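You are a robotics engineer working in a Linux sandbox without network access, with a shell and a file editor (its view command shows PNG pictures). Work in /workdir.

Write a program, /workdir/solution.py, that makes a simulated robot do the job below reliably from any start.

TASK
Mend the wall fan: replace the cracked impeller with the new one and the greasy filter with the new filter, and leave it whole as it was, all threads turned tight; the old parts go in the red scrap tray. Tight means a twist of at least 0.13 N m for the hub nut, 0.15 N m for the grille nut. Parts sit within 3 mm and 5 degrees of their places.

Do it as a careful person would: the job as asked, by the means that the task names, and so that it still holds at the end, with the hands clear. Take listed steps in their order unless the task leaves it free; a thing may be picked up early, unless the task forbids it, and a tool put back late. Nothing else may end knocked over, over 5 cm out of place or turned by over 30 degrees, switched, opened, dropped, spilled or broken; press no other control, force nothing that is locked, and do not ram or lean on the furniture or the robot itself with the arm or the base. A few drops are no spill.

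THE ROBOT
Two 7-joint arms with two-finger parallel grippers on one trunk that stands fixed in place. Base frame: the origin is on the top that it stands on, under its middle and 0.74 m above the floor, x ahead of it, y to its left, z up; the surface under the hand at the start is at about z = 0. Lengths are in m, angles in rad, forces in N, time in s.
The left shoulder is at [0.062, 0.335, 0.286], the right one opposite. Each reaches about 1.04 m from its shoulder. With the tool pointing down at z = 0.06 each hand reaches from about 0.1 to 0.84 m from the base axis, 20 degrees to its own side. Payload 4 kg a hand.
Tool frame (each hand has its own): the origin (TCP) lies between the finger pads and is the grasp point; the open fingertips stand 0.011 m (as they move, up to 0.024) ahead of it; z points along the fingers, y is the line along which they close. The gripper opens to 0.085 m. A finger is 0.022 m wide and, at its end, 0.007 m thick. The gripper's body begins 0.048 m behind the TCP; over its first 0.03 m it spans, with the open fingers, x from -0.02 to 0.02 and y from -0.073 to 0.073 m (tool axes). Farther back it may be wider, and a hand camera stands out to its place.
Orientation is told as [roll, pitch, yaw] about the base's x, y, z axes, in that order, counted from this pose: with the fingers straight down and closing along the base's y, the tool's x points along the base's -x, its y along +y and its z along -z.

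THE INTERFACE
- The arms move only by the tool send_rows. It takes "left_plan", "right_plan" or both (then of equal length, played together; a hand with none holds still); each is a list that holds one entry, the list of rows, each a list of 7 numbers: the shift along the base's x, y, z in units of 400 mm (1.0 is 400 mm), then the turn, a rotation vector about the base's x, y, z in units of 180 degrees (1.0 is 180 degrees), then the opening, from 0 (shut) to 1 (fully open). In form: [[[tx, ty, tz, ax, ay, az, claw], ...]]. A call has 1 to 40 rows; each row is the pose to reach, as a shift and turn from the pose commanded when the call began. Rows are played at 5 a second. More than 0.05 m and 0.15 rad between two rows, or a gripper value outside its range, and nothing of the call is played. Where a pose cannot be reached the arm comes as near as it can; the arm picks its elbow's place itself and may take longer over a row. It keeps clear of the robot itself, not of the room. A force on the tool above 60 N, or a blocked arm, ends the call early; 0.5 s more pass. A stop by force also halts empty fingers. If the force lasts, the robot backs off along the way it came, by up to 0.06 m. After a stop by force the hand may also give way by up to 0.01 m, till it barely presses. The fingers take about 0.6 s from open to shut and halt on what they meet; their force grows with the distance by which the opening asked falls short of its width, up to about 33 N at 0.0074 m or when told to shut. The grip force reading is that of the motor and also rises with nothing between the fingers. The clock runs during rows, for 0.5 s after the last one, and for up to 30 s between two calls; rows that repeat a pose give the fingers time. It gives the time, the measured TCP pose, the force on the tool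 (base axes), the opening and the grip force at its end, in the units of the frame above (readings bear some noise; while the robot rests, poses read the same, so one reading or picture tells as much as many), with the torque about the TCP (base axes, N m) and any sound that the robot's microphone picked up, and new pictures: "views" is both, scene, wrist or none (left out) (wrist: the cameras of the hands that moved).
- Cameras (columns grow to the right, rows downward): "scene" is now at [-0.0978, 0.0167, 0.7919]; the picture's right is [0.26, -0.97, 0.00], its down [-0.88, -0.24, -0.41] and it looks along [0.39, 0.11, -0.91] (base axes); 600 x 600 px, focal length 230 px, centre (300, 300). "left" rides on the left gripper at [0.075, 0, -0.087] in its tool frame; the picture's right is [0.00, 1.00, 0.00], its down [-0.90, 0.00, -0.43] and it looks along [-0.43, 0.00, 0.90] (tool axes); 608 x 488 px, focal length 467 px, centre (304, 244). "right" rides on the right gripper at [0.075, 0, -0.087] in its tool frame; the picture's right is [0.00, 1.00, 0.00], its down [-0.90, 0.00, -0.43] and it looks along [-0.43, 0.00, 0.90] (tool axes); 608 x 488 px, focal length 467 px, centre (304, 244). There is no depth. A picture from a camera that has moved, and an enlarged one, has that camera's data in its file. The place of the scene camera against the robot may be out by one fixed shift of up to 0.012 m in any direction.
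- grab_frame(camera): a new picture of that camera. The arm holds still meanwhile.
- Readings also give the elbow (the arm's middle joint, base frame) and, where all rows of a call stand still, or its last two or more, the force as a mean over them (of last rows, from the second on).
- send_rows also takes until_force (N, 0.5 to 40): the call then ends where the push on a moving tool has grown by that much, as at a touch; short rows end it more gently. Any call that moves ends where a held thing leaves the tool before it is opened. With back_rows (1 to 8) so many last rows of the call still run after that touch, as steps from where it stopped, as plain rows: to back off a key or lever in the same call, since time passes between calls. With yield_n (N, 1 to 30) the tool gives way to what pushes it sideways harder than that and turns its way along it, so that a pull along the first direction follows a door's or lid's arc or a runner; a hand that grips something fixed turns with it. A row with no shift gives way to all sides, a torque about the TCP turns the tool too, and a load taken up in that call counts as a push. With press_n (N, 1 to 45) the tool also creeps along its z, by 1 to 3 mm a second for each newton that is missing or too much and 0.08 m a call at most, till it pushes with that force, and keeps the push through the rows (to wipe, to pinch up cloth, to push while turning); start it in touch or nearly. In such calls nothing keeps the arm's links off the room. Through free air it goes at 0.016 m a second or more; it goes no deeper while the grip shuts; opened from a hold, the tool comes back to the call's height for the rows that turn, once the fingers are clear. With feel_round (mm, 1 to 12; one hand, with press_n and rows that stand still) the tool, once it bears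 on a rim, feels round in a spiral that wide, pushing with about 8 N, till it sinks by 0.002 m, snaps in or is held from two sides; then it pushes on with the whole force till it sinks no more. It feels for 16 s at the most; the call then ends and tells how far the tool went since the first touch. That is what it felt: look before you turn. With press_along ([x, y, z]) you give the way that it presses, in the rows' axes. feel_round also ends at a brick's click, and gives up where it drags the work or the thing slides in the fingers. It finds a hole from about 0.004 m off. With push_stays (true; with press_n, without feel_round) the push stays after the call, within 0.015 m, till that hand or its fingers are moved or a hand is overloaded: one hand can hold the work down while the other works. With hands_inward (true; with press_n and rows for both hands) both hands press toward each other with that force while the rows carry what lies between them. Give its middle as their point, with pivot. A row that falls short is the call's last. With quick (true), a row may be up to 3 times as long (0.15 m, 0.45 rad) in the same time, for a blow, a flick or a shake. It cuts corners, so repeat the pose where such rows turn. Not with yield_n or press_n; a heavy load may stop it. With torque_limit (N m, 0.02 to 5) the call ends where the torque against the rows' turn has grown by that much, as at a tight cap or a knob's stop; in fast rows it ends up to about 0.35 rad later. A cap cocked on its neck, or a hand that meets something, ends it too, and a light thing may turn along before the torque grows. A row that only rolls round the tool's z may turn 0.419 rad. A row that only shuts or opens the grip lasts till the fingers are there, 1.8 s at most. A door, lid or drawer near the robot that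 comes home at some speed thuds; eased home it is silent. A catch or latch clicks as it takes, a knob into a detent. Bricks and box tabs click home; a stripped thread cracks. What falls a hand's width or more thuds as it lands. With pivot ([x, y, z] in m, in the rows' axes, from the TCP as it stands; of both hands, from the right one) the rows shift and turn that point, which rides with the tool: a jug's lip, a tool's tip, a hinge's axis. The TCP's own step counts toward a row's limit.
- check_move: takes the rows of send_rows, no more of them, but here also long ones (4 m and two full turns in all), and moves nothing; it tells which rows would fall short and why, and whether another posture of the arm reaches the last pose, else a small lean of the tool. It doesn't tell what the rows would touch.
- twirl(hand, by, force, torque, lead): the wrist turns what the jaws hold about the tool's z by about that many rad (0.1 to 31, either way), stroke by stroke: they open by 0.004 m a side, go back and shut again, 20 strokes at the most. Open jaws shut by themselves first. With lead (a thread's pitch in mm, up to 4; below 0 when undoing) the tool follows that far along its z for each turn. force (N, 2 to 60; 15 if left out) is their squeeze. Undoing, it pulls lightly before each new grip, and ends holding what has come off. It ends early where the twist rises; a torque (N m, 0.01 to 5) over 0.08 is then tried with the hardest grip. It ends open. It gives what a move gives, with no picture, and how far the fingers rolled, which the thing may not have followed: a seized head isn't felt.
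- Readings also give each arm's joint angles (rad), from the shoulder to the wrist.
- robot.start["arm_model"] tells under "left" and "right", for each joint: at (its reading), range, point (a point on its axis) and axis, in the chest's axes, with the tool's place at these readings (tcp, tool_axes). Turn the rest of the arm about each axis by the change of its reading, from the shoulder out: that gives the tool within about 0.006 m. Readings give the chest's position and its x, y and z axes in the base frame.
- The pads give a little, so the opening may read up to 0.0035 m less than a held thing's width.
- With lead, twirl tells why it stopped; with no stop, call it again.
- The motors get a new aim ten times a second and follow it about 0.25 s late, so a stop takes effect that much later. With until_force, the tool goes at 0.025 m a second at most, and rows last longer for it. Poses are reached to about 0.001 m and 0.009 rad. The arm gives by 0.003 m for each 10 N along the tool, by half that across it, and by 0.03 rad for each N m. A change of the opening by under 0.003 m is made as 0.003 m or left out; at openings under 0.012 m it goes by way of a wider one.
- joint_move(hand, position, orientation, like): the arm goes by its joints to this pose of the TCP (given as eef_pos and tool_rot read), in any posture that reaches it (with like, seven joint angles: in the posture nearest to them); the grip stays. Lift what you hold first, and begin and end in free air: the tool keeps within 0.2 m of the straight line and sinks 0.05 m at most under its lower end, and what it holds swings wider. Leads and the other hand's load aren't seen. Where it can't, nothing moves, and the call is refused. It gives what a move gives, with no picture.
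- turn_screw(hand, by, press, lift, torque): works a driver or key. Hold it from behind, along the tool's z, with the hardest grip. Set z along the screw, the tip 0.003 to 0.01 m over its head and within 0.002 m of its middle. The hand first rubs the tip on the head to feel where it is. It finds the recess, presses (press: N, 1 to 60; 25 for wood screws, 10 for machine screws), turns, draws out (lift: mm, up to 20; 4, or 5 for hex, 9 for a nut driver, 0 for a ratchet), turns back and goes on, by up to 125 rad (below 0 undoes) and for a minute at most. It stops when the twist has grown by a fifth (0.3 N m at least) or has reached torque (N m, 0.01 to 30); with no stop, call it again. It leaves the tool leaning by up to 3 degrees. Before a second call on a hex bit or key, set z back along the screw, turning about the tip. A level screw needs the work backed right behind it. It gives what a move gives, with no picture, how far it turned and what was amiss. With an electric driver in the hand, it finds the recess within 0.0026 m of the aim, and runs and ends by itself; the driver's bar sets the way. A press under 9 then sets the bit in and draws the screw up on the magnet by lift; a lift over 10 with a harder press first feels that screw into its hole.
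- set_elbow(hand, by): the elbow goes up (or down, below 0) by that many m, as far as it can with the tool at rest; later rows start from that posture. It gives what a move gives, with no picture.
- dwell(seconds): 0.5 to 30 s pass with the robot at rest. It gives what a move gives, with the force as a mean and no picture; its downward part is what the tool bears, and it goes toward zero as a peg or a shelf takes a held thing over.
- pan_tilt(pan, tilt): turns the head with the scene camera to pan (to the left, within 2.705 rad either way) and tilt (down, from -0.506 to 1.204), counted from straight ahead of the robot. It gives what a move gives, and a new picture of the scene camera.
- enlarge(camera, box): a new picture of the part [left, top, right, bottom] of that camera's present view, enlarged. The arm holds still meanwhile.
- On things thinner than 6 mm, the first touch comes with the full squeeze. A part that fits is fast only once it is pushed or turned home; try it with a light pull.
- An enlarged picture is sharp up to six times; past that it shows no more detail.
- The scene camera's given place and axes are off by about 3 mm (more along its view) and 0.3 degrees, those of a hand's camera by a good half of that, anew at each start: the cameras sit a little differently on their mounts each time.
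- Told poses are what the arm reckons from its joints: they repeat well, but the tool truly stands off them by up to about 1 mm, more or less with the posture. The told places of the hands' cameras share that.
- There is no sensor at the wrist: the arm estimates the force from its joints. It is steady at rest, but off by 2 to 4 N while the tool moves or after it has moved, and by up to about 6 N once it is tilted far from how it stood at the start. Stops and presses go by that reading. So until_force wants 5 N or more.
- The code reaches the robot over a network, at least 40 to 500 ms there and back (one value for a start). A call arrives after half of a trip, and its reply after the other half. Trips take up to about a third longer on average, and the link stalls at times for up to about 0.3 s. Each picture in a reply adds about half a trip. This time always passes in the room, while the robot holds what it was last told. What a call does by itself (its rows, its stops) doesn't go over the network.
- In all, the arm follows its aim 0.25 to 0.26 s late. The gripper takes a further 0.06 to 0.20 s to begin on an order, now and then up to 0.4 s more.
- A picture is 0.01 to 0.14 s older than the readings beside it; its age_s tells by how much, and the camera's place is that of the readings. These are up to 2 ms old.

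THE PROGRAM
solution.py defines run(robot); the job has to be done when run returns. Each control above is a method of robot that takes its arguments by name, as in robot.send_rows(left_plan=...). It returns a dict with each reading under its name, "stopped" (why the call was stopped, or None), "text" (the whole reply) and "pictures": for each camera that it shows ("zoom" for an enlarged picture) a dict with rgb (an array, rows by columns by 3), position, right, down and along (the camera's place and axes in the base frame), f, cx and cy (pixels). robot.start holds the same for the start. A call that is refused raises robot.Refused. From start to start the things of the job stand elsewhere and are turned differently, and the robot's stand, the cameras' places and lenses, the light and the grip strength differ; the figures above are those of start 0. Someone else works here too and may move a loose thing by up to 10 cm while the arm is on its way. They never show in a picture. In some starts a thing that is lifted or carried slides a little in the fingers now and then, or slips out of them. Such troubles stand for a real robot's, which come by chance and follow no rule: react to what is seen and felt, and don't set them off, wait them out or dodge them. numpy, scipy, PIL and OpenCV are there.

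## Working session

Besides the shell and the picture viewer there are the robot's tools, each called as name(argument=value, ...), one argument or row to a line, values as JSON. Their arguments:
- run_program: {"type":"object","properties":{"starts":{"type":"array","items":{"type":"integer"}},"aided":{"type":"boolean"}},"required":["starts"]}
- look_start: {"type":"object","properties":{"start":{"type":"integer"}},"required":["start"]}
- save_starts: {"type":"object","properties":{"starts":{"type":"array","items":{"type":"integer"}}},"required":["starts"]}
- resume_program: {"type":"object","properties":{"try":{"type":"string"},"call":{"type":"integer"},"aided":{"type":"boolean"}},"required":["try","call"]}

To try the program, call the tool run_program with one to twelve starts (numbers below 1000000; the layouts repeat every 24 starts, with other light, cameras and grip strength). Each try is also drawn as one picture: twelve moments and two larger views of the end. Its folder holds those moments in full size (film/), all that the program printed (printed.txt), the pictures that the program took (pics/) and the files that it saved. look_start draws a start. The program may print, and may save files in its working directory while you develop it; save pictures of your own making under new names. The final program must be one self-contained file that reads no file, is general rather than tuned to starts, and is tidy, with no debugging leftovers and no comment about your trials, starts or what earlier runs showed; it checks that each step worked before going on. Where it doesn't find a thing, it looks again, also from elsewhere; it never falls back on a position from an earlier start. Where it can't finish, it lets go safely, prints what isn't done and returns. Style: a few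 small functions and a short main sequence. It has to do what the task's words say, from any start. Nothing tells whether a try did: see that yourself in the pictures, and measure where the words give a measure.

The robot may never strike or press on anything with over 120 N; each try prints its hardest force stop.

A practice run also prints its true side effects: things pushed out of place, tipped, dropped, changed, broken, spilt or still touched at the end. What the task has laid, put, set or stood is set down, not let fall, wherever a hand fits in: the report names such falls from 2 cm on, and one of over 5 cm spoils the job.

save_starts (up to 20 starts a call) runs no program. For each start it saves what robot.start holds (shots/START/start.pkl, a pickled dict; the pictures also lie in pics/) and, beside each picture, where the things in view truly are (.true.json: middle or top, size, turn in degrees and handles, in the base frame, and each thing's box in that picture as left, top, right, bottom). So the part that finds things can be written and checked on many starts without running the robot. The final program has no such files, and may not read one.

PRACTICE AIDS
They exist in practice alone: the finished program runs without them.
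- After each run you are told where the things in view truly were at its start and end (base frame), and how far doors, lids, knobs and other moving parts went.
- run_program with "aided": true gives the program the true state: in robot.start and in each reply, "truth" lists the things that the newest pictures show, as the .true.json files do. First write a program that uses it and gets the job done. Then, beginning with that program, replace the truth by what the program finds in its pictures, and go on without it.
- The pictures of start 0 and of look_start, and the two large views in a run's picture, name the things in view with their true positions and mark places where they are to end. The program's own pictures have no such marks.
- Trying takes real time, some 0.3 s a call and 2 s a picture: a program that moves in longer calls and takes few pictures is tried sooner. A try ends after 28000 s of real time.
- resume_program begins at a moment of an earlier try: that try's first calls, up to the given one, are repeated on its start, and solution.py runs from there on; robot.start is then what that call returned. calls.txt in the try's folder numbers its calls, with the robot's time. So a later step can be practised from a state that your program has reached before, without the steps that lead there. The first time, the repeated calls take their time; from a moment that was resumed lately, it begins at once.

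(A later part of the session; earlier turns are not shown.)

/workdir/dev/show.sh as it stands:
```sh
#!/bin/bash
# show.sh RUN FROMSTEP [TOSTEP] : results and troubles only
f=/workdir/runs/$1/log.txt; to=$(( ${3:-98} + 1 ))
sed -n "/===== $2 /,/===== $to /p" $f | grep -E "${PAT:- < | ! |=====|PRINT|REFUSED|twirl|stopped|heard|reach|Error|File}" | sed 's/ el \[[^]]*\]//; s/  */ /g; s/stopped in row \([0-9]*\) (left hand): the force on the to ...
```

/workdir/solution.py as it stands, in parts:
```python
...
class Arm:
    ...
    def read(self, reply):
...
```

```bash
cd /workdir; cat src/h_steps.py; cat dev/build.sh; cat dev/logger.py
```

```text
# ---------------------------------------------------------------- threads and seats

STROKE = 3.6    # a turn of the hand that leaves the elbow near its place
TIGHT = 0.22    # N m, with a margin over what either nut needs


def on_axis(bench, nut, height, turn):
    """The hand's pose on a nut that stands so far up its thread."""
    return level(nut.pose, nut.seat[1] + np.clip(height, 0, nut.travel) + nut.pinch, bench.arm.heading(nut.pose) + turn)


def stroke(bench, nut, height, by, **how):
    """Wind the open hand back and turn the nut, below 0 to undo it; give why that ended and the nut's new height."""
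    arm = bench.arm
    start = on_axis(bench, nut, height, np.sign(by) * STROKE / 2 - PI)
    arm.play([*np.linspace(arm.pose, arm.pose + YAW * (start - arm.pose), 16), start], nut.width + 0.012)
    stopped, rolled = arm.twirl(by=by, lead=np.sign(by) * 1000 * nut.pitch, **how)
    return stopped, height - np.sign(by) * max(rolled, 1) * nut.pitch / (2 * PI)


def unscrew(bench, nut):
    """Undo a nut and lift it off."""
    approach(bench, nut, lambda: on_axis(bench, nut, nut.pose[2] - nut.seat[1], -PI))
    stopped, height = '', nut.pose[2] - nut.seat[1]
    while 'still held' not in stopped:
        if height > nut.travel + 3 * nut.pitch:
            raise Trouble(f'the {nut.name} has not come off')
        stopped, height = stroke(bench, nut, height, -STROKE, force=20)
    take_hold(bench, nut)
    lift(bench)
    bench.arm.straighten()


def start_thread(bench, nut):
    """Turn the held nut, which stands on the tip of its thread, as far as the wrist goes; give its height."""
    arm, start = bench.arm, bench.in_hand()
    turn = (TURN_LOW - TURN_HIGH) * (YAW + UP * nut.pitch / (2 * PI))
    arm.follow([carried(arm.pose, start, start + share * turn) for share in np.linspace(0, 1, 20)])
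    nut.pose, bench.held = bench.seat_of(nut), None
    bench.set_fitted(nut, True)
    arm.grip(nut.width + 0.012)
    return nut.travel + turn[2]


def tighten(bench, nut, height):
    """Turn the nut down until it takes the torque, and takes it again at a new grip."""
    was_tight = False
    while height > -3 * nut.pitch:
        stopped, height = stroke(bench, nut, height, 2 if was_tight else STROKE, force=15, torque=TIGHT)
        if was_tight and 'torque' in stopped:
            return
        was_tight = 'torque' in stopped
    raise Trouble(f'the {nut.name} has not come tight')


def seats(bench, part):
    seat = bench.seat_of(part) + UP * part.travel
    return [seat, seat + YAW * PI] if part is bench.new_filter else [seat]


def lower_into_seat(bench, part):
    """Line the held part up over its place in the fan and lower it until it sits there."""
    arm = bench.arm
    target, yaw = plan_place(bench, seats(bench, part))
    yaw, flip = arm.heading(target) + TURN_HIGH if part.pitch else yaw, target[3] - bench.fan.pose[3]
    for nudge in [(0, 0), (0, 0), *turned([0.0013, 0], np.arange(4) * PI / 2)]:
        for _ in range(3):
            above = hand_at(bench, seats(bench, part)[0] + YAW * flip, yaw)
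            travel(bench, above + UP * (0.14 - target[2]))
            view = bench.look()
            measure_hold(bench, view)
            view.hide(part.hull(bench.in_hand(), 0.002))
            if part.radius and not bench.see(view, bench.fan, bench.fan.pose, 0.11):
                raise Trouble('the fan is not where it was')
            goal = hand_at(bench, seats(bench, part)[0] + YAW * flip + np.r_[nudge, 0, 0, 0, 0], yaw)
            if apart(goal, arm.pose) < 0.01:
                break
        height = arm.lower(goal, 0.006)
        if abs(height + 0.001) < 0.003:
            return
        arm.follow([arm.pose + UP * (0.125 - bench.in_hand()[2])], 0.01)
    raise Trouble(f'the {part.name} does not go into its place')


def sits_right(bench, part):
    """Look whether a part lies in its place in the fan."""
    view = bench.look()
    bench.see(view, bench.fan, bench.fan.pose, 0.02)
    seat = bench.seat_of(part)
    pose = bench.spot(view, part, seat, 0.008, LOOSE * (0.05, 0.05, 1, 1, 1, 1) if part.pitch else LOOSE)
    within = 0.0018 if part.pitch else 0.0028
    return pose is not None and np.linalg.norm(pose[:3] - seat[:3]) < within and abs(pose[4:]).max() < 0.05


# ---------------------------------------------------------------- the steps

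TRIES = 6


def survey(bench):
    """Get both arms out of the head's view and find everything on the table."""
    if bench.other_arm.pose[2] < 0.7:
        bench.other_arm.raise_high()
    stand_aside(bench)
    things, middle = [bench.fan, bench.leaflet, bench.tray, bench.new_filter, bench.new_impeller], level((0.25, 0.15))
    views = [bench.overview(bench.robot.grab_frame(camera='scene')['pictures']['scene'])]
    for pan in (None, 0.8, -0.2):
        if pan and any(thing.pose is None for thing in things):
            views.append(bench.overview(bench.robot.pan_tilt(pan=pan, tilt=1.2)['pictures']['scene']))
        for thing in things:
            if thing.pose is not None or bench.see(views[-1], thing, middle, 0.65):
                views[-1].hide(thing.hull(thing.pose, 0.002))
    if bench.leaflet.pose is None or bench.fan.pose is None:
        raise Trouble('the fan or the leaflet is not to be seen')
    if bench.table is None:
        bench.note_table(views[0])
    sighted = bench.fan.pose
    find(bench, bench.fan)
    if apart(bench.fan.pose, sighted) < 0.025:
        bench.shift_overview(level(bench.fan.pose - sighted))
    for thing in things:
        if thing.pose is None and not any(bench.see(view, thing, *where) for view, *where in lookouts(bench, middle)):
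            raise Trouble(f'the {thing.name} is nowhere to be seen')


def make_room(bench):
    """If the fan stands too close to the arm to be worked on, move it a little."""
    fan = bench.fan
    for place in work_places(bench):
        if apart(place, fan.pose) == 0 and place[3] == fan.pose[3]:
            return
        if plan_grip(bench, fan, [place]) is not None:
            pick(bench, fan, lambda: [place])
            bench.home = fan.pose * (1, 1, 0, 1, 0, 0) if bench.home is None else bench.home
            return set_down(bench, [place])
    raise Trouble('there is no room to work on the fan')


def calibrate(bench):
    """Look at the fan from all sides to learn how the hand's camera sits on its mount."""
    views, poses = [], []
    for turn, z in ((-1.1, 0.21), (-2.5, 0.16), (-3.9, 0.21), (-5.3, 0.17)):
        hover(bench, bench.fan.pose, z, turn)
        views.append(bench.look())
        poses.append(bench.spot(views[-1], bench.fan, bench.fan.pose, 0.03, LOOSE))
        if poses[-1] is None or apart(poses[-1], poses[0]) > 0.012:
            find(bench, bench.fan)
            raise Trouble('the fan is not where it was')
    bench.mount, pose = find_mount(views, bench.fan.outline, poses)
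    bench.set_pose(bench.fan, pose)


def take_off(bench, part):
    """Take a part off the fan and stand it on the table."""
    def spots():
        return free_spots(bench, part, bench.fan.pose)
    if part.fitted and part.pitch:
        unscrew(bench, part)
    else:
        pick(bench, part, spots)
    set_down(bench, spots())


def scrap(bench, part):
    """Take an old part out of the fan and lay it in the tray."""
    tray = bench.tray

    def spots():
        ends = [tray.pose[:2] + turned([x, y], tray.pose[3]) for y in (0, -0.01, 0.01)[:3 if part.radius else 1] for x in (-0.064, 0.064)]
        return [level(end, 0.004, tray.pose[3] + k * PI / 2) for end in ends for k in range(1 if part.radius else 4)
                if all(other.distance(end) > 0.055 for other in bench.obstacles(part, tray))]
    hover(bench, tray.pose, 0.24)
    find(bench, tray)
    pick(bench, part, spots)
    set_down(bench, spots())
    hover(bench, tray.pose, 0.24)
    find(bench, tray)
    if not tray.holds(placed(part.footprint(), part.pose), 0.002).all():
        raise Trouble(f'the {part.name} is not in the tray')


def fetch(bench, part):
    """Take up a part with the hand upright; if it lies badly for that, first move it to a better place."""
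    for _ in range(3):
        if plan_grip(bench, part, seats(bench, part), [0]) is not None:
            return pick(bench, part, lambda: seats(bench, part), [0])
        pick(bench, part, lambda: free_spots(bench, part, bench.fan.pose))
        set_down(bench, [spot for spot in free_spots(bench, part, bench.fan.pose)])
    raise Trouble(f'there is no way to grip the {part.name}')


def put_on(bench, part):
    """Put a part in its place in the fan; a nut is turned tight."""
    if part.fitted:
        take_off(bench, part)
    if not part.radius:
        hover(bench, bench.fan.pose, 0.2)
        find(bench, bench.fan)
    fetch(bench, part)
    lower_into_seat(bench, part)
    if part.pitch:
        tighten(bench, part, start_thread(bench, part))
        bench.arm.follow([bench.arm.pose + UP * 0.05], 0.02)
        bench.arm.straighten()
    else:
        release(bench)
        bench.set_fitted(part, True)
    if not sits_right(bench, part):
        raise Trouble(f'the {part.name} does not sit right')


def put_back(bench):
    """Stand the fan where it stood."""
    def at_home():
        return apart(fan.pose, home) < 0.02 and abs(fan.pose[3] - home[3]) < 0.2
    fan, home = bench.fan, bench.home
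    if home is not None:
        hover(bench, fan.pose, 0.2)
        find(bench, fan)
        if not at_home():
            pick(bench, fan, lambda: [home])
            set_down(bench, [home])
        if not at_home():
            raise Trouble('the fan is not back in its place')


def persist(bench, step, *parts):
    """Do a step, if need be several times, each time with the hand free; tell whether it worked."""
    for attempt in range(TRIES):
        try:
            if attempt or bench.held:
                let_go(bench)
            step(bench, *parts)
            return True
        except (Trouble, bench.robot.Refused) as trouble:
            print(f'Trouble: {trouble}')
    return False


def run(robot):
    bench = Bench(robot)
    steps = [('find the things', survey),
             ('make room to work', make_room),
             ('set up the camera', calibrate),
             ('take off the first grille nut', take_off, bench.nuts[0]),
             ('take off the second grille nut', take_off, bench.nuts[1]),
             ('take off the grille', take_off, bench.grille),
             ('scrap the greasy filter', scrap, bench.old_filter),
             ('take off the hub nut', take_off, bench.hub_nut),
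             ('scrap the cracked impeller', scrap, bench.old_impeller),
             ('fit the new impeller', put_on, bench.new_impeller),
             ('tighten the hub nut', put_on, bench.hub_nut),
             ('fit the new filter', put_on, bench.new_filter),
             ('fit the grille', put_on, bench.grille),
             ('tighten the first grille nut', put_on, bench.nuts[0]),
             ('tighten the second grille nut', put_on, bench.nuts[1]),
             ('put the fan back', put_back)]
    while steps and persist(bench, *steps[0][1:]):
        steps.pop(0)
    persist(bench, stand_aside)
    print('Not done: ' + '; '.join(step[0] for step in steps) if steps else 'The fan is mended.')
#!/bin/bash
cd /workdir; cat src/[a-h]_*.py > dev/final.py
if [ "$1" = final ]; then cp dev/final.py solution.py; else cat dev/final.py dev/logger.py "$@" > solution.py; fi


# ================================================================ development logger
import pickle, time, traceback, copy, base64, zlib
LOG = open('log.txt', 'w')
STATE = None
FRAMES = open('frames.pkl', 'wb')
FIRST = 0
LAST = 99
CALL0 = 0
DEPTH = [0]
def log(*a):
    print(f'[{SPY.n:4d} {SPY.clock:6.1f}]', '  ' * DEPTH[0] + ' '.join(str(x) for x in a), file=LOG, flush=True)
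def fm(p, k=1000):
    p = np.asarray(p, float)
    return '(' + ' '.join(f'{v*1000:.1f}' for v in p[:3]) + (' | ' + ' '.join(f'{v:.3f}' for v in p[3:]) if len(p) > 3 else '') + ')'
class Spy:
    def __init__(s, robot):
        s.robot, s.start, s.Refused, s.n, s.clock, s.truth, s.rep = robot, robot.start, robot.Refused, CALL0, robot.start.get('clock', 0), robot.start.get('truth'), robot.start
    def __getattr__(s, name):
        def call(**kw):
            t0 = time.time()
            try: rep = getattr(s.robot, name)(**kw)
            except s.Refused as e:
                log('REFUSED', name, e); raise
            s.n += 1; s.clock = rep.get('clock', s.clock)
            if rep.get('pictures'):
                s.truth = rep.get('truth'); b = BENCH
                pickle.dump(dict(n=s.n, k=s.n - CALL0, cam=list(rep['pictures']), position=[p['position'] for p in rep['pictures'].values()], truth=s.truth, pose=b.arm.pose, width=b.arm.width, mount=b.mount, held=b.held and (b.held.name, b.in_hand()), things=[(t.name, t.pose, t.fitted) for t in b.things]), FRAMES); FRAMES.flush()
            side = 'right' if 'right_plan' in kw or kw.get('hand') == 'right' else 'left'
            if side + '_eef_pos' in rep and name not in ('grab_frame', 'enlarge'):
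                s.rep = rep
                extra = ' | '.join(l[:260] for l in rep['text'].split('\n') if not l.startswith(('left_', 'right_', 'chest', 'head', 'clock', 'left joints', 'right joints', 'truth')))
                what = {k: (len(v[0]) if k.endswith('_plan') else v) for k, v in kw.items() if k not in ('position', 'orientation', 'like', 'hand')}
                log('.', name[:5], ' '.join(f'{k[:5]}={v}' for k, v in what.items()), fm(np.r_[rep[side + '_eef_pos'], rep[side + '_tool_rot'][::-1]]), 'f', rep[side + '_wrist_force'], 'tz', rep[side + '_torque'][2], 'w', rep[side + '_width'], 'el', np.round(rep[side + '_joint angles'], 2), extra)
            return rep
        return call
NAMES = {'fan': 'fan housing', 'grille': 'fan grille', 'scrap tray': 'red scrap tray'}
def versus(thing, pose):
    if pose is None: return 'None'
    ts = [t for t in SPY.truth or [] if t['name'] == NAMES.get(thing.name, thing.name) and 'centre' in t]
    if not ts: return fm(pose)
    t = min(ts, key=lambda t: apart(np.array(t['centre']), pose))
    half = {'fan': 0.055, 'grille': 0.018, 'scrap tray': 0.0125, 'leaflet': 0.1325}.get(thing.name, thing.height / 2)
    c = placed([(0, 0, half)], pose)[0]
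    return f"{fm(pose)} ERR {fm(c - t['centre'])} yaw {np.degrees(wrap(pose[3] - np.radians(t['yaw'] + 90 * (thing.name == 'leaflet')), thing.period or 1e-9)):.1f} tilt {t['tilt']}"
def brief(a):
    return a.name if isinstance(a, Thing) else fm(a) if isinstance(a, np.ndarray) and a.ndim == 1 else f'{a:.4g}' if isinstance(a, float) else str(a) if isinstance(a, (int, str, bool, np.bool_)) or a is None else ''
def traced(f, after=None, quiet=False):
    def g(*a, **k):
        if not quiet: log('>', f.__name__, *[brief(x) for x in a]); DEPTH[0] += 1
        t0 = time.process_time()
        try: r = f(*a, **k)
        except Exception as e:
            if not quiet: log('!', f.__name__, repr(e))
            raise
        finally:
            if not quiet: DEPTH[0] -= 1
        if after: log('<', f.__name__, after(r, *a), f'{time.process_time() - t0:.1f}s')
        return r
    g.__name__ = f.__name__
    return g
SHARES = []
_fit = fit
def fit(*a, **k):
    r = _fit(*a, **k); SHARES.append(round(float(r[1]), 2)); return r
def shares():
    s = list(SHARES); SHARES.clear(); return s
Bench.spot = traced(Bench.spot, lambda r, b, v, th, near, rad, *a: f'{th.name} z{near[2]:.3f} r{rad:.3f} {shares()} {versus(th, r)}', True)
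measure_hold = traced(measure_hold, lambda r, b, *a: f'{b.held.name} {shares()} {versus(b.held, b.in_hand())} off {fm(attitude(b.arm.pose).inv().apply(b.in_hand()[:3] - b.arm.pose[:3]))}', True)
find_mount = traced(find_mount, lambda r, *a: f'{fm(r[0])} {versus(BENCH.fan, r[1])}', True)
Arm.lower = traced(Arm.lower, lambda r, a, goal, *x: f'goal {fm(goal)} height {r*1000:.1f}', True)
for _n in TRACE if 'TRACE' in globals() else 'travel hover stand_aside find approach take_hold pick lift release set_down let_go unscrew start_thread tighten lower_into_seat fetch'.split():
    if _n in globals(): globals()[_n] = traced(globals()[_n])
sits_right = traced(sits_right, lambda r, *a: r, True)
_persist = persist
COUNT = [0]
def persist(bench, step, *parts):
    global BENCH
    BENCH = bench; k = COUNT[0]; COUNT[0] += 1
    if k == 0 and STATE: thaw(bench, pickle.loads(zlib.decompress(base64.b64decode(STATE))))
    if k < FIRST or k > LAST: return True
    log('=====', k, step.__name__, *[p.name for p in parts])
    pickle.dump((SPY.n, freeze(bench)), open(f'state{k}.pkl', 'wb'))
    return _persist(bench, step, *parts)
def freeze(b):
    d = {'things': [(t.pose, t.fitted) for t in b.things], 'fixtures': [dict(vars(t)) for t in b.fixtures], 'table': b.table and dict(vars(b.table)),
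         'arms': [(a.pose, a.width, a.opening, a.elbow) for a in (b.arm, b.other_arm)],
         'bare': b.bare and {k: v for k, v in vars(b.bare).items() if k != 'image'}}
    d['rest'] = {k: v for k, v in vars(b).items() if v is None and k not in ('table', 'bare') or isinstance(v, (np.ndarray, float, int, bool))}
    return d
def thaw(b, d):
    for t, (pose, fitted) in zip(b.things, d['things']): t.pose, t.fitted = pose, fitted
    b.set_fitted(b.grille, b.grille.fitted)
    b.fixtures = [Thing(**t) for t in d['fixtures']]; b.table = d['table'] and Thing(**d['table'])
    for a, s in zip((b.arm, b.other_arm), d['arms']): a.pose, a.width, a.opening, a.elbow = s[:4]
    if d['bare']:
        b.bare = View.__new__(View); vars(b.bare).update(d['bare']); b.bare.image = np.zeros(b.bare.clear.shape + (3,), np.float32)
    vars(b).update(d['rest'])
_print = print
def print(*a, **k):
    if 'file' in k: return _print(*a, **k)
    log('PRINT', *a); _print(f'[{SPY.n} {SPY.clock:.0f}s step {COUNT[0]-1}]', *[str(x)[:110] for x in a])
_run = run
def run(robot):
    global SPY
    SPY = Spy(robot)
    if STATE: SPY.start = {**START, **{k: v for k, v in robot.start.items() if k != 'arm_model'}}
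    try: _run(SPY)
    except Exception:
        log(traceback.format_exc()); _print(traceback.format_exc()[-600:])
```

```bash
cd /workdir; dev/build.sh; tail -5 solution.py; python3 -c "import ast;ast.parse(open('solution.py').read())"
```

```text
    SPY = Spy(robot)
    if STATE: SPY.start = {**START, **{k: v for k, v in robot.start.items() if k != 'arm_model'}}
    try: _run(SPY)
    except Exception:
        log(traceback.format_exc()); _print(traceback.format_exc()[-600:])
```

run_program(
  starts=[7,8,9,13,14,15,16,17,18,19,21,23],
  aided=true,
)

```text
start 7: the program ran to its end; ended at 1634 s after 482 calls; force stops 0; side effects: none; picture: runs/031_start7/film.png
truly, at the start (base frame, m): fan housing middle [0.304, 0.225, 0.055], turned -142.0 degrees; new impeller middle [0.081, 0.121, 0.012], turned 62.0 degrees; new filter middle [0.101, -0.13, 0.011], turned 150.0 degrees; fan grille middle [0.304, 0.225, 0.097], turned -142.0 degrees; grille nut middle [0.363, 0.271, 0.107], turned -142.0 degrees; grille nut middle [0.246, 0.18, 0.107], turned -142.0 degrees; greasy filter middle [0.304, 0.225, 0.083], turned -142.0 degrees; red scrap tray top [0.495, 0.41, 0.004], turned -135.0 degrees; leaflet middle [0.508, 0.092, 0.133], turned -142.0 degrees; red scrap tray middle [0.495, 0.41, 0.013], turned -135.0 degrees
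truly, at the end (base frame, m): fan housing middle [0.297, 0.215, 0.055], turned -143.0 degrees; new filter middle [0.299, 0.215, 0.083], turned -143.0 degrees; fan grille middle [0.298, 0.215, 0.097], turned -144.0 degrees; grille nut middle [0.357, 0.259, 0.107], turned -41.0 degrees; grille nut middle [0.238, 0.171, 0.107], turned 112.0 degrees; cracked impeller middle [0.541, 0.454, 0.016], turned -84.0 degrees; greasy filter middle [0.451, 0.363, 0.015], turned -135.0 degrees; red scrap tray top [0.495, 0.41, 0.004], turned -135.0 degrees
[134 519s step 5] Trouble: stopped in row 11 (left hand): the held thing left the tool; the commanded pose is now the measured o
[482 1634s step 16] The fan is mended.

start 8: the program ran to its end; ended at 1606 s after 474 calls; force stops 0; side effects: none; picture: runs/031_start8/film.png
truly, at the start (base frame, m): fan housing middle [0.272, 0.275, 0.055], turned -65.0 degrees; new impeller middle [0.129, 0.068, 0.012], turned -99.0 degrees; new filter middle [0.114, -0.093, 0.011], turned 178.0 degrees; fan grille middle [0.272, 0.275, 0.097], turned -65.0 degrees; grille nut middle [0.24, 0.342, 0.107], turned -65.0 degrees; grille nut middle [0.304, 0.208, 0.107], turned -65.0 degrees; greasy filter middle [0.272, 0.275, 0.083], turned -65.0 degrees; red scrap tray top [0.26, 0.54, 0.004], turned -90.0 degrees; leaflet middle [0.512, 0.252, 0.133], turned -87.0 degrees; red scrap tray middle [0.26, 0.54, 0.013], turned -90.0 degrees
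truly, at the end (base frame, m): fan housing middle [0.272, 0.273, 0.055], turned -65.0 degrees; new filter middle [0.272, 0.273, 0.083], turned -65.0 degrees; fan grille middle [0.271, 0.274, 0.097], turned -64.0 degrees; grille nut middle [0.24, 0.34, 0.107], turned 88.0 degrees; grille nut middle [0.303, 0.207, 0.107], turned 56.0 degrees; cracked impeller middle [0.263, 0.605, 0.016], turned -2.0 degrees; greasy filter middle [0.261, 0.476, 0.015], turned 0.0 degrees; red scrap tray top [0.26, 0.54, 0.004], turned -90.0 degrees
[474 1606s step 16] The fan is mended.

start 9: the program ran to its end; ended at 1706 s after 485 calls; force stops 0; side effects: none; picture: runs/031_start9/film.png
truly, at the start (base frame, m): fan housing middle [0.268, 0.265, 0.055], turned -71.0 degrees; new impeller middle [0.231, 0.034, 0.012], turned -16.0 degrees; new filter middle [0.191, -0.143, 0.011], turned 36.0 degrees; fan grille middle [0.268, 0.265, 0.097], turned -71.0 degrees; grille nut middle [0.245, 0.335, 0.107], turned -71.0 degrees; grille nut middle [0.292, 0.195, 0.107], turned -71.0 degrees; greasy filter middle [0.268, 0.265, 0.083], turned -71.0 degrees; red scrap tray top [0.26, 0.54, 0.004], turned -90.0 degrees; leaflet middle [0.525, 0.209, 0.133], turned -81.0 degrees; red scrap tray middle [0.26, 0.54, 0.013], turned -90.0 degrees
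truly, at the end (base frame, m): fan housing middle [0.267, 0.265, 0.055], turned -71.0 degrees; new filter middle [0.267, 0.266, 0.083], turned 109.0 degrees; fan grille middle [0.266, 0.266, 0.097], turned -71.0 degrees; grille nut middle [0.243, 0.335, 0.107], turned 104.0 degrees; grille nut middle [0.291, 0.195, 0.107], turned 49.0 degrees; cracked impeller middle [0.261, 0.605, 0.016], turned -8.0 degrees; greasy filter middle [0.259, 0.477, 0.015], turned 0.0 degrees; red scrap tray top [0.26, 0.54, 0.004], turned -90.0 degrees
[76 294s step 3] Trouble: stopped in row 14 (left hand): the held thing left the tool; the commanded pose is now the measured o
[485 1706s step 16] The fan is mended.

start 13: the program ran to its end; ended at 1630 s after 497 calls; force stops 0; side effects: none; picture: runs/031_start13/film.png
truly, at the start (base frame, m): fan housing middle [0.252, 0.4, 0.055], turned -132.0 degrees; new impeller middle [0.193, 0.078, 0.012], turned 143.0 degrees; new filter middle [0.107, -0.097, 0.011], turned -73.0 degrees; fan grille middle [0.252, 0.4, 0.097], turned -132.0 degrees; grille nut middle [0.301, 0.455, 0.107], turned -132.0 degrees; grille nut middle [0.202, 0.344, 0.107], turned -132.0 degrees; greasy filter middle [0.252, 0.4, 0.083], turned -132.0 degrees; red scrap tray top [0.566, 0.481, 0.004], turned -135.0 degrees; leaflet middle [0.554, 0.172, 0.133], turned -138.0 degrees; red scrap tray middle [0.566, 0.481, 0.013], turned -135.0 degrees
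truly, at the end (base frame, m): fan housing middle [0.25, 0.401, 0.055], turned -132.0 degrees; new filter middle [0.249, 0.4, 0.083], turned 48.0 degrees; fan grille middle [0.249, 0.4, 0.097], turned -131.0 degrees; grille nut middle [0.299, 0.456, 0.107], turned 100.0 degrees; grille nut middle [0.2, 0.346, 0.107], turned -36.0 degrees; cracked impeller middle [0.612, 0.526, 0.016], turned -69.0 degrees; greasy filter middle [0.521, 0.436, 0.015], turned -135.0 degrees; red scrap tray top [0.566, 0.481, 0.004], turned -135.0 degrees
[397 1341s step 14] Trouble: stopped in row 7 (left hand): the held thing left the tool; the commanded pose is now the measured on
[425 1380s step 14] Trouble: stopped in row 8 (left hand): the held thing left the tool; the commanded pose is now the measured on
[497 1630s step 16] The fan is mended.

start 14: the program ran to its end; ended at 1608 s after 475 calls; force stops 0; side effects: none; picture: runs/031_start14/film.png
truly, at the start (base frame, m): fan housing middle [0.248, 0.414, 0.055], turned -117.0 degrees; new impeller middle [0.126, 0.162, 0.012], turned -26.0 degrees; new filter middle [0.155, -0.034, 0.011], turned 129.0 degrees; fan grille middle [0.248, 0.414, 0.097], turned -117.0 degrees; grille nut middle [0.281, 0.48, 0.107], turned -117.0 degrees; grille nut middle [0.214, 0.348, 0.107], turned -117.0 degrees; greasy filter middle [0.248, 0.414, 0.083], turned -117.0 degrees; red scrap tray top [0.566, 0.481, 0.004], turned -135.0 degrees; leaflet middle [0.549, 0.167, 0.133], turned -131.0 degrees; red scrap tray middle [0.566, 0.481, 0.013], turned -135.0 degrees
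truly, at the end (base frame, m): fan housing middle [0.248, 0.413, 0.055], turned -117.0 degrees; new filter middle [0.249, 0.413, 0.083], turned -117.0 degrees; fan grille middle [0.248, 0.413, 0.097], turned -117.0 degrees; grille nut middle [0.282, 0.479, 0.107], turned 5.0 degrees; grille nut middle [0.215, 0.347, 0.107], turned 41.0 degrees; cracked impeller middle [0.605, 0.531, 0.016], turned -91.0 degrees; greasy filter middle [0.521, 0.435, 0.015], turned -135.0 degrees; red scrap tray top [0.566, 0.481, 0.004], turned -135.0 degrees
[475 1608s step 16] The fan is mended.

start 15: the program ran to its end; ended at 1543 s after 447 calls; force stops 0; side effects: none; picture: runs/031_start15/film.png
truly, at the start (base frame, m): fan housing middle [0.301, 0.288, 0.055], turned -95.0 degrees; new impeller middle [0.162, -0.027, 0.012], turned -98.0 degrees; new filter middle [0.079, 0.143, 0.011], turned 70.0 degrees; fan grille middle [0.301, 0.288, 0.097], turned -95.0 degrees; grille nut middle [0.308, 0.362, 0.107], turned -95.0 degrees; grille nut middle [0.295, 0.214, 0.107], turned -95.0 degrees; greasy filter middle [0.301, 0.288, 0.083], turned -95.0 degrees; red scrap tray top [0.566, 0.481, 0.004], turned -135.0 degrees; leaflet middle [0.574, 0.13, 0.133], turned -146.0 degrees; red scrap tray middle [0.566, 0.481, 0.013], turned -135.0 degrees
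truly, at the end (base frame, m): fan housing middle [0.313, 0.276, 0.055], turned -95.0 degrees; new filter middle [0.313, 0.276, 0.083], turned -96.0 degrees; fan grille middle [0.313, 0.277, 0.097], turned -96.0 degrees; grille nut middle [0.32, 0.35, 0.107], turned 97.0 degrees; grille nut middle [0.306, 0.203, 0.107], turned 23.0 degrees; cracked impeller middle [0.606, 0.531, 0.016], turned -62.0 degrees; greasy filter middle [0.522, 0.435, 0.015], turned -45.0 degrees; red scrap tray top [0.566, 0.481, 0.004], turned -135.0 degrees
[447 1543s step 16] The fan is mended.

start 16: the program ran to its end; ended at 1601 s after 449 calls; force stops 0; side effects: none; picture: runs/031_start16/film.png
truly, at the start (base frame, m): fan housing middle [0.17, 0.152, 0.055], turned -120.0 degrees; new impeller middle [0.297, -0.072, 0.012], turned 4.0 degrees; new filter middle [0.23, -0.244, 0.011], turned 167.0 degrees; fan grille middle [0.17, 0.152, 0.097], turned -120.0 degrees; grille nut middle [0.207, 0.216, 0.107], turned -120.0 degrees; grille nut middle [0.132, 0.088, 0.107], turned -120.0 degrees; greasy filter middle [0.17, 0.152, 0.083], turned -120.0 degrees; red scrap tray top [0.26, 0.44, 0.004], turned -90.0 degrees; leaflet middle [0.484, 0.243, 0.133], turned -86.0 degrees; red scrap tray middle [0.26, 0.44, 0.013], turned -90.0 degrees
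truly, at the end (base frame, m): fan housing middle [0.173, 0.147, 0.055], turned -121.0 degrees; new filter middle [0.174, 0.147, 0.083], turned -121.0 degrees; fan grille middle [0.173, 0.148, 0.097], turned -121.0 degrees; grille nut middle [0.211, 0.211, 0.107], turned 70.0 degrees; grille nut middle [0.136, 0.084, 0.107], turned -56.0 degrees; cracked impeller middle [0.26, 0.375, 0.016], turned -58.0 degrees; greasy filter middle [0.261, 0.504, 0.015], turned 0.0 degrees; red scrap tray top [0.26, 0.44, 0.004], turned -90.0 degrees
[438 1579s step 15] Trouble: stopped in row 2 (left hand): the held thing left the tool; the commanded pose is now the measured on
[449 1601s step 16] The fan is mended.

start 17: the program ran to its end; ended at 1620 s after 476 calls; force stops 0; side effects: none; picture: runs/031_start17/film.png
truly, at the start (base frame, m): fan housing middle [0.164, 0.068, 0.055], turned -90.0 degrees; new impeller middle [0.315, -0.123, 0.012], turned 103.0 degrees; new filter middle [0.274, -0.283, 0.011], turned 6.0 degrees; fan grille middle [0.164, 0.068, 0.097], turned -90.0 degrees; grille nut middle [0.164, 0.142, 0.107], turned -90.0 degrees; grille nut middle [0.163, -0.006, 0.107], turned -90.0 degrees; greasy filter middle [0.164, 0.068, 0.083], turned -90.0 degrees; red scrap tray top [0.26, 0.34, 0.004], turned -90.0 degrees; leaflet middle [0.505, 0.05, 0.133], turned -89.0 degrees; red scrap tray middle [0.26, 0.34, 0.013], turned -90.0 degrees
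truly, at the end (base frame, m): fan housing middle [0.164, 0.067, 0.055], turned -91.0 degrees; new filter middle [0.163, 0.068, 0.083], turned -90.0 degrees; fan grille middle [0.164, 0.066, 0.097], turned -90.0 degrees; grille nut middle [0.164, 0.141, 0.107], turned 38.0 degrees; grille nut middle [0.163, -0.007, 0.107], turned 30.0 degrees; cracked impeller middle [0.271, 0.277, 0.016], turned -38.0 degrees; greasy filter middle [0.261, 0.406, 0.015], turned 0.0 degrees; red scrap tray top [0.26, 0.34, 0.004], turned -90.0 degrees
[143 535s step 5] Trouble: stopped in row 6 (left hand): the held thing left the tool; the commanded pose is now the measured on
[476 1620s step 16] The fan is mended.

start 18: the program ran to its end; ended at 1733 s after 451 calls; force stops 0; side effects: none; picture: runs/031_start18/film.png
truly, at the start (base frame, m): fan housing middle [0.282, 0.369, 0.055], turned -151.0 degrees; new impeller middle [0.341, 0.146, 0.012], turned -137.0 degrees; new filter middle [0.131, -0.061, 0.011], turned 32.0 degrees; fan grille middle [0.282, 0.369, 0.097], turned -151.0 degrees; grille nut middle [0.347, 0.405, 0.107], turned -151.0 degrees; grille nut middle [0.218, 0.333, 0.107], turned -151.0 degrees; greasy filter middle [0.282, 0.369, 0.083], turned -151.0 degrees; red scrap tray top [0.566, 0.481, 0.004], turned -135.0 degrees; leaflet middle [0.574, 0.099, 0.133], turned -130.0 degrees; red scrap tray middle [0.566, 0.481, 0.013], turned -135.0 degrees
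truly, at the end (base frame, m): fan housing middle [0.283, 0.369, 0.055], turned -151.0 degrees; new filter middle [0.283, 0.37, 0.083], turned 29.0 degrees; fan grille middle [0.283, 0.37, 0.097], turned -151.0 degrees; grille nut middle [0.348, 0.406, 0.107], turned -35.0 degrees; grille nut middle [0.218, 0.333, 0.107], turned -18.0 degrees; cracked impeller middle [0.603, 0.532, 0.016], turned -83.0 degrees; greasy filter middle [0.521, 0.435, 0.015], turned -135.0 degrees; red scrap tray top [0.566, 0.481, 0.004], turned -135.0 degrees
[451 1733s step 16] The fan is mended.

start 19: the program ran to its end; ended at 1557 s after 482 calls; force stops 0; side effects: none; picture: runs/031_start19/film.png
truly, at the start (base frame, m): fan housing middle [0.303, 0.354, 0.055], turned -131.0 degrees; new impeller middle [0.137, 0.136, 0.012], turned 148.0 degrees; new filter middle [0.138, -0.107, 0.011], turned -105.0 degrees; fan grille middle [0.303, 0.354, 0.097], turned -131.0 degrees; grille nut middle [0.352, 0.41, 0.107], turned -131.0 degrees; grille nut middle [0.254, 0.298, 0.107], turned -131.0 degrees; greasy filter middle [0.303, 0.354, 0.083], turned -131.0 degrees; red scrap tray top [0.566, 0.481, 0.004], turned -135.0 degrees; leaflet middle [0.479, 0.093, 0.133], turned -137.0 degrees; red scrap tray middle [0.566, 0.481, 0.013], turned -135.0 degrees
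truly, at the end (base frame, m): fan housing middle [0.302, 0.354, 0.055], turned -131.0 degrees; new filter middle [0.302, 0.353, 0.083], turned 48.0 degrees; fan grille middle [0.303, 0.353, 0.097], turned -131.0 degrees; grille nut middle [0.351, 0.409, 0.107], turned -20.0 degrees; grille nut middle [0.253, 0.298, 0.107], turned -20.0 degrees; cracked impeller middle [0.611, 0.523, 0.016], turned -90.0 degrees; greasy filter middle [0.522, 0.434, 0.015], turned -135.0 degrees; red scrap tray top [0.566, 0.481, 0.004], turned -135.0 degrees
[482 1557s step 16] The fan is mended.

start 21: the program ran to its end; ended at 1644 s after 454 calls; force stops 0; side effects: none; picture: runs/031_start21/film.png
truly, at the start (base frame, m): fan housing middle [0.149, 0.174, 0.055], turned -88.0 degrees; new impeller middle [0.264, -0.013, 0.012], turned -7.0 degrees; new filter middle [0.203, -0.236, 0.011], turned -66.0 degrees; fan grille middle [0.149, 0.174, 0.097], turned -88.0 degrees; grille nut middle [0.147, 0.248, 0.107], turned -88.0 degrees; grille nut middle [0.152, 0.1, 0.107], turned -88.0 degrees; greasy filter middle [0.149, 0.174, 0.083], turned -88.0 degrees; red scrap tray top [0.26, 0.49, 0.004], turned -90.0 degrees; leaflet middle [0.521, 0.159, 0.133], turned -95.0 degrees; red scrap tray middle [0.26, 0.49, 0.013], turned -90.0 degrees
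truly, at the end (base frame, m): fan housing middle [0.149, 0.173, 0.055], turned -88.0 degrees; new filter middle [0.148, 0.173, 0.083], turned -88.0 degrees; fan grille middle [0.148, 0.172, 0.097], turned -88.0 degrees; grille nut middle [0.146, 0.247, 0.107], turned 55.0 degrees; grille nut middle [0.152, 0.099, 0.107], turned 23.0 degrees; cracked impeller middle [0.272, 0.425, 0.016], turned -28.0 degrees; greasy filter middle [0.26, 0.553, 0.015], turned 0.0 degrees; red scrap tray top [0.26, 0.49, 0.004], turned -90.0 degrees
[454 1644s step 16] The fan is mended.

start 23: the program ran to its end; ended at 1737 s after 469 calls; force stops 0; side effects: none; picture: runs/031_start23/film.png
truly, at the start (base frame, m): fan housing middle [0.238, 0.263, 0.055], turned -104.0 degrees; new impeller middle [0.185, 0.039, 0.012], turned 85.0 degrees; new filter middle [0.12, -0.122, 0.011], turned 178.0 degrees; fan grille middle [0.238, 0.263, 0.097], turned -104.0 degrees; grille nut middle [0.257, 0.334, 0.107], turned -104.0 degrees; grille nut middle [0.22, 0.191, 0.107], turned -104.0 degrees; greasy filter middle [0.238, 0.263, 0.083], turned -104.0 degrees; red scrap tray top [0.26, 0.54, 0.004], turned -90.0 degrees; leaflet middle [0.536, 0.178, 0.133], turned -84.0 degrees; red scrap tray middle [0.26, 0.54, 0.013], turned -90.0 degrees
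truly, at the end (base frame, m): fan housing middle [0.24, 0.262, 0.055], turned -105.0 degrees; new filter middle [0.239, 0.263, 0.083], turned -104.0 degrees; fan grille middle [0.239, 0.263, 0.097], turned -105.0 degrees; grille nut middle [0.258, 0.334, 0.107], turned 13.0 degrees; grille nut middle [0.221, 0.191, 0.107], turned 67.0 degrees; cracked impeller middle [0.262, 0.476, 0.016], turned -1.0 degrees; greasy filter middle [0.262, 0.604, 0.015], turned 0.0 degrees; red scrap tray top [0.26, 0.54, 0.004], turned -90.0 degrees
[469 1737s step 16] The fan is mended.
```

```bash
cd /workdir; ls runs/031_start7; cat runs/031_start7/printed.txt | head; PAT='twirl|tighten|start_thread|sits_right' W=330 dev/show.sh 031_start7 10 10 | cut -c1-330 | head -40
```

```text
calls.txt
film
film.png
frames.pkl
log.txt
pics
printed.txt
solution.py
state0.pkl
state1.pkl
state10.pkl
state11.pkl
state12.pkl
state13.pkl
state14.pkl
state15.pkl
state16.pkl
state2.pkl
state3.pkl
state4.pkl
state5.pkl
state6.pkl
state7.pkl
state8.pkl
state9.pkl
[134 519s step 5] Trouble: stopped in row 11 (left hand): the held thing left the tool; the commanded pose is now the measured o
[482 1634s step 16] The fan is mended.
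[ 303 951.8] > start_thread hub nut
[ 305 960.3] > tighten hub nut 0.005905
[ 307 973.9] . twirl by=3.6 lead=1.25 force=15 torqu=0.22 (297.2 214.5 83.9 | 0.864 0.000 0.002) f [1.0, 0.3, -1.1] tz -0.05 w 0.0389 fingers rolled: 3.595 | strokes: 2
[ 309 987.8] . twirl by=3.6 lead=1.25 force=15 torqu=0.22 (298.0 215.3 82.9 | 0.868 0.002 0.001) f [1.5, -0.4, -1.0] tz -0.15 w 0.0384 fingers rolled: 3.595 | strokes: 2
[ 311 1001.6] . twirl by=3.6 lead=1.25 force=15 torqu=0.22 (297.2 214.5 82.3 | 0.864 -0.002 -0.002) f [1.1, 0.4, -0.7] tz -0.16 w 0.0389 fingers rolled: 3.595 | strokes: 2
[ 313 1015.5] . twirl by=3.6 lead=1.25 force=15 torqu=0.22 (297.8 215.3 81.4 | 0.866 0.000 0.002) f [1.4, -1.1, -0.6] tz -0.18 w 0.0389 fingers rolled: 3.595 | strokes: 2
[ 315 1029.3] . twirl by=3.6 lead=1.25 force=15 torqu=0.22 (297.5 214.7 81.3 | 0.866 0.000 0.001) f [-0.4, -1.2, -0.8] tz -0.16 w 0.0389 fingers rolled: 3.595 | strokes: 2
[ 317 1043.2] . twirl by=3.6 lead=1.25 force=15 torqu=0.22 (297.3 214.7 79.8 | 0.864 -0.002 0.000) f [0.6, -0.2, -1.2] tz -0.24 w 0.0389 fingers rolled: 3.595 | strokes: 2
[ 319 1057.0] . twirl by=3.6 lead=1.25 force=15 torqu=0.22 (297.5 214.4 79.8 | 0.864 0.002 0.004) f [0.6, -1.1, -0.7] tz -0.14 w 0.0389 fingers rolled: 3.595 | strokes: 2
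[ 321 1070.8] . twirl by=3.6 lead=1.25 force=15 torqu=0.22 (297.5 215.0 79.1 | 0.868 0.000 0.003) f [1.0, 0.3, -0.6] tz -0.11 w 0.0389 fingers rolled: 3.595 | strokes: 2
[ 323 1084.7] . twirl by=3.6 lead=1.25 force=15 torqu=0.22 (297.1 214.2 77.2 | 0.864 -0.004 -0.002) f [1.5, 0.2, -0.8] tz -0.14 w 0.0389 fingers rolled: 3.595 | strokes: 2
[ 325 1100.7] . twirl by=3.6 lead=1.25 force=15 torqu=0.22 (296.8 213.7 78.9 | -2.205 0.000 0.003) f [2.1, 0.7, -0.5] tz -0.16 w 0.0389 fingers rolled: 0.367 | strokes: 2 | stopped: the twist at the wrist rose to the torque asked for
[ 327 1116.1] . twirl by=2 lead=1.25 force=15 torqu=0.22 (296.7 213.9 78.8 | -1.857 -0.003 0.002) f [1.3, 0.3, -1.4] tz -0.1 w 0.0389 fingers rolled: 0.017 | strokes: 2 | stopped: the twist at the wrist rose to the torque asked for
[ 331 1120.0] < sits_right True
```

View /workdir/runs/031_start7/film.png

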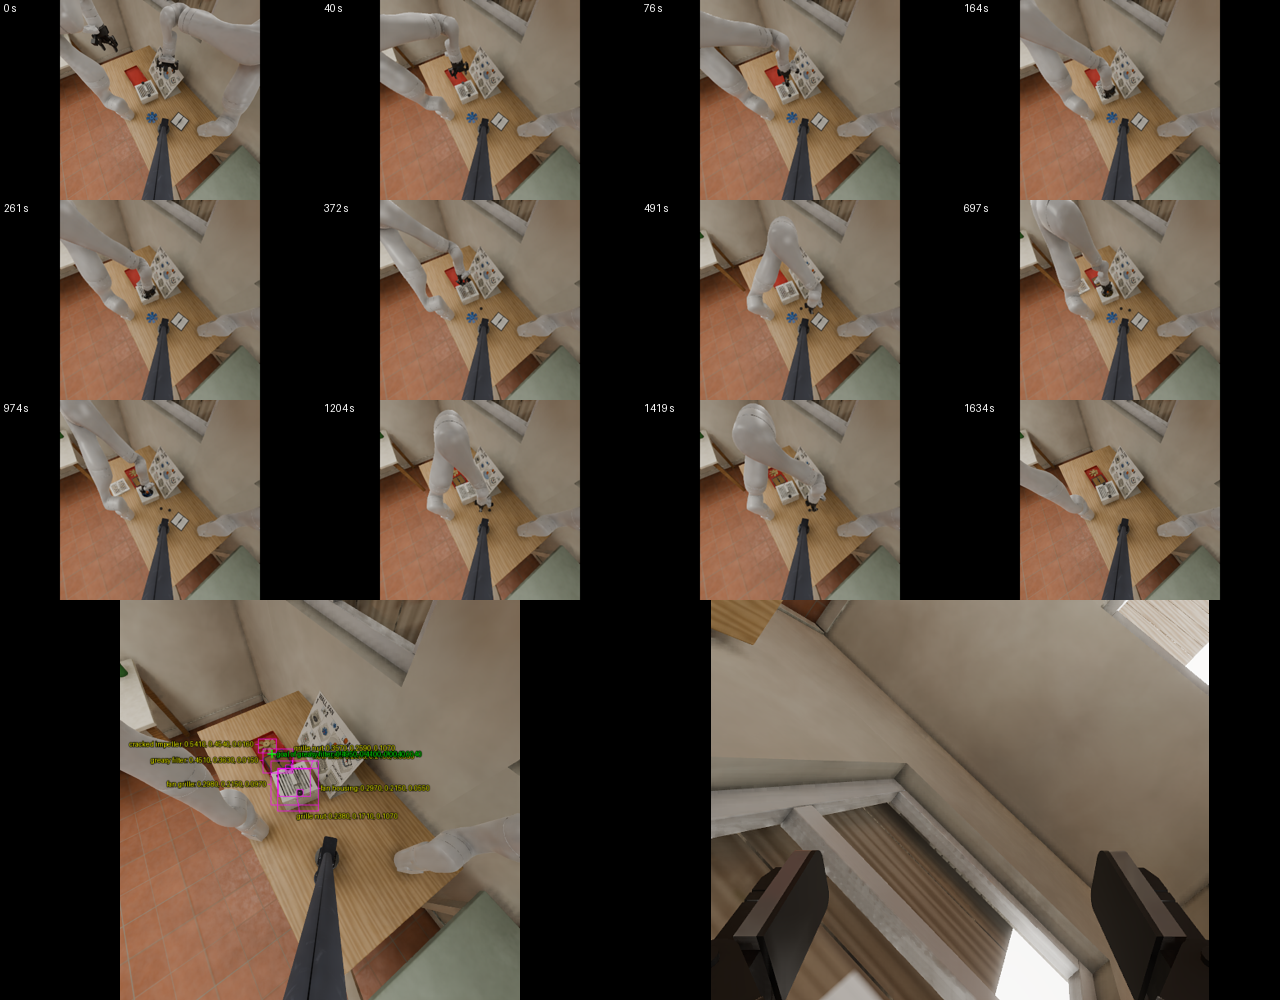

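```bash
cd /workdir; for d in runs/031_start*; do echo -n "$(basename $d): "; grep -E 'twirl.*torqu' $d/log.txt | grep -E 'stopped' | sed -E 's/.*by=([0-9.]+).*rolled: ([0-9.]+).*stopped: (.{0,30}).*/\1:\2/' | tr '\n' ' '; echo; done; grep -h 'twirl.*torqu' runs/031_start*/log.txt | grep -o 'stopped:.*' | sort | uniq -c; grep -h 'twirl by=-' runs/031_start*/log.txt | grep -o 'stopped:.*' | sort | uniq -c; python3 dev/ev.py 2>&1 | tail -3; sed -n 1,30p dev/ev.py
```

```text
031_start13: 3.6:0.384 2:0.035 3.6:0.838 2:0.035 3.6:2.932 2:0.035 
031_start14: 3.6:0.192 2:0.035 3.6:0.716 2:0.017 3.6:0.733 2:0.017 
031_start15: 3.6:0.367 2:0.017 3.6:0.733 2:0.017 3.6:0.733 2:0.035 
031_start16: 3.6:0.367 2:0.035 3.6:0.716 2:0.035 3.6:0.908 2:0.017 
031_start17: 3.6:0.367 2:0.035 3.6:2.95 2:0.0 3.6:0.733 2:0.0 
031_start18: 3.6:0.367 2:0.017 3.6:0.838 2:0.035 3.6:0.716 2:0.017 
031_start19: 3.6:0.192 2:0.017 3.6:1.239 2:0.0 3.6:0.733 2:0.035 
031_start21: 3.6:0.367 2:0.0 3.6:1.239 2:0.0 3.6:0.716 2:0.0 
031_start23: 3.6:0.314 2:0.035 3.6:0.733 2:0.017 3.6:0.733 2:0.367 
031_start7: 3.6:0.367 2:0.017 3.6:1.676 2:0.017 3.6:0.716 2:0.017 
031_start8: 3.6:0.349 2:0.017 3.6:0.838 2:0.14 3.6:0.716 2:0.017 
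031_start9: 3.6:0.367 2:0.017 3.6:0.733 2:0.017 3.6:0.716 2:0.035 
     72 stopped: the twist at the wrist rose to the torque asked for
     36 stopped: it has come off its thread and is still held
"""ev.py RUNS...: refit every looked-for thing from its true pose; report shares and errors."""
exec(open('/workdir/dev/off.py').read())
import re,collections
only=[a[2:] for a in sys.argv[1:] if a.startswith('--')]
b=bench(); TH={t.name:t for t in b.things}; R=collections.defaultdict(list)
for run in [a for a in sys.argv[1:] if not a.startswith('--')]:
    F=frames(run); seen=set(); last={}
    for l in open(f'runs/{run}/log.txt'):
        m=re.search(r'< (spot|measure_hold) ([a-z ]+?) (z\S+ r(\S+) )?\[',l)
        if not m or int(l[1:5]) not in F: continue
        n,name=int(l[1:5]),m[2]; r=F[n]; th=TH[name]
        if (n,name) in seen or r['cam']!=['left'] or not r['mount'].any() or (only and not any(o in name for o in only)): continue
        seen.add((n,name)); ts=true_poses(r,th)
        if not ts: continue
        t=min(ts,key=lambda t:apart(t,r['pose']))
        if apart(t,r['pose'])>0.1: continue
        pic,v=view_of(r); o=th.outline; held=m[1]!='spot'
        if name=='fan':
            o=CLOSED_FAN if r['things'][1][2] else OPEN_FAN
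            if r['held'] and r['held'][0]!='fan': h=TH[r['held'][0]]; v.hide(placed(np.vstack([h.footprint(z,0.002) for z in (0,h.height)]),r['held'][1]))
        play=(LOOSE if th.period else LOOSE*(1,1,.2,0,0,0)) if held else FLAT*(1,1,1,*[th.period>0]*3)
        p,q=fit(v,o,t,play); ctx='held' if held else 'close' if m[4]=='0.005' else 'far'
        e=turned((p-t)[:2],-r['pose'][3])
        R[name+(' open' if o is OPEN_FAN else ''),ctx,'fan' if t[2]>0.02 and not held else ''].append((q,*(1000*np.r_[e,p[2]-t[2]]),np.hypot(*p[4:]),run,n))
for k in sorted(R):
    a=np.array([x[:5] for x in R[k]],float); w=min(R[k])
    print(f"{' '.join(k):32s} n{len(a):3d} q {np.percentile(a[:,0],[0,10,50]).round(2)} err {a[:,1:4].mean(0).round(1)} sd {a[:,1:4].std(0).round(1)} tilt {a[:,4].max():.3f} worst {w[5]} {w[6]}")
```

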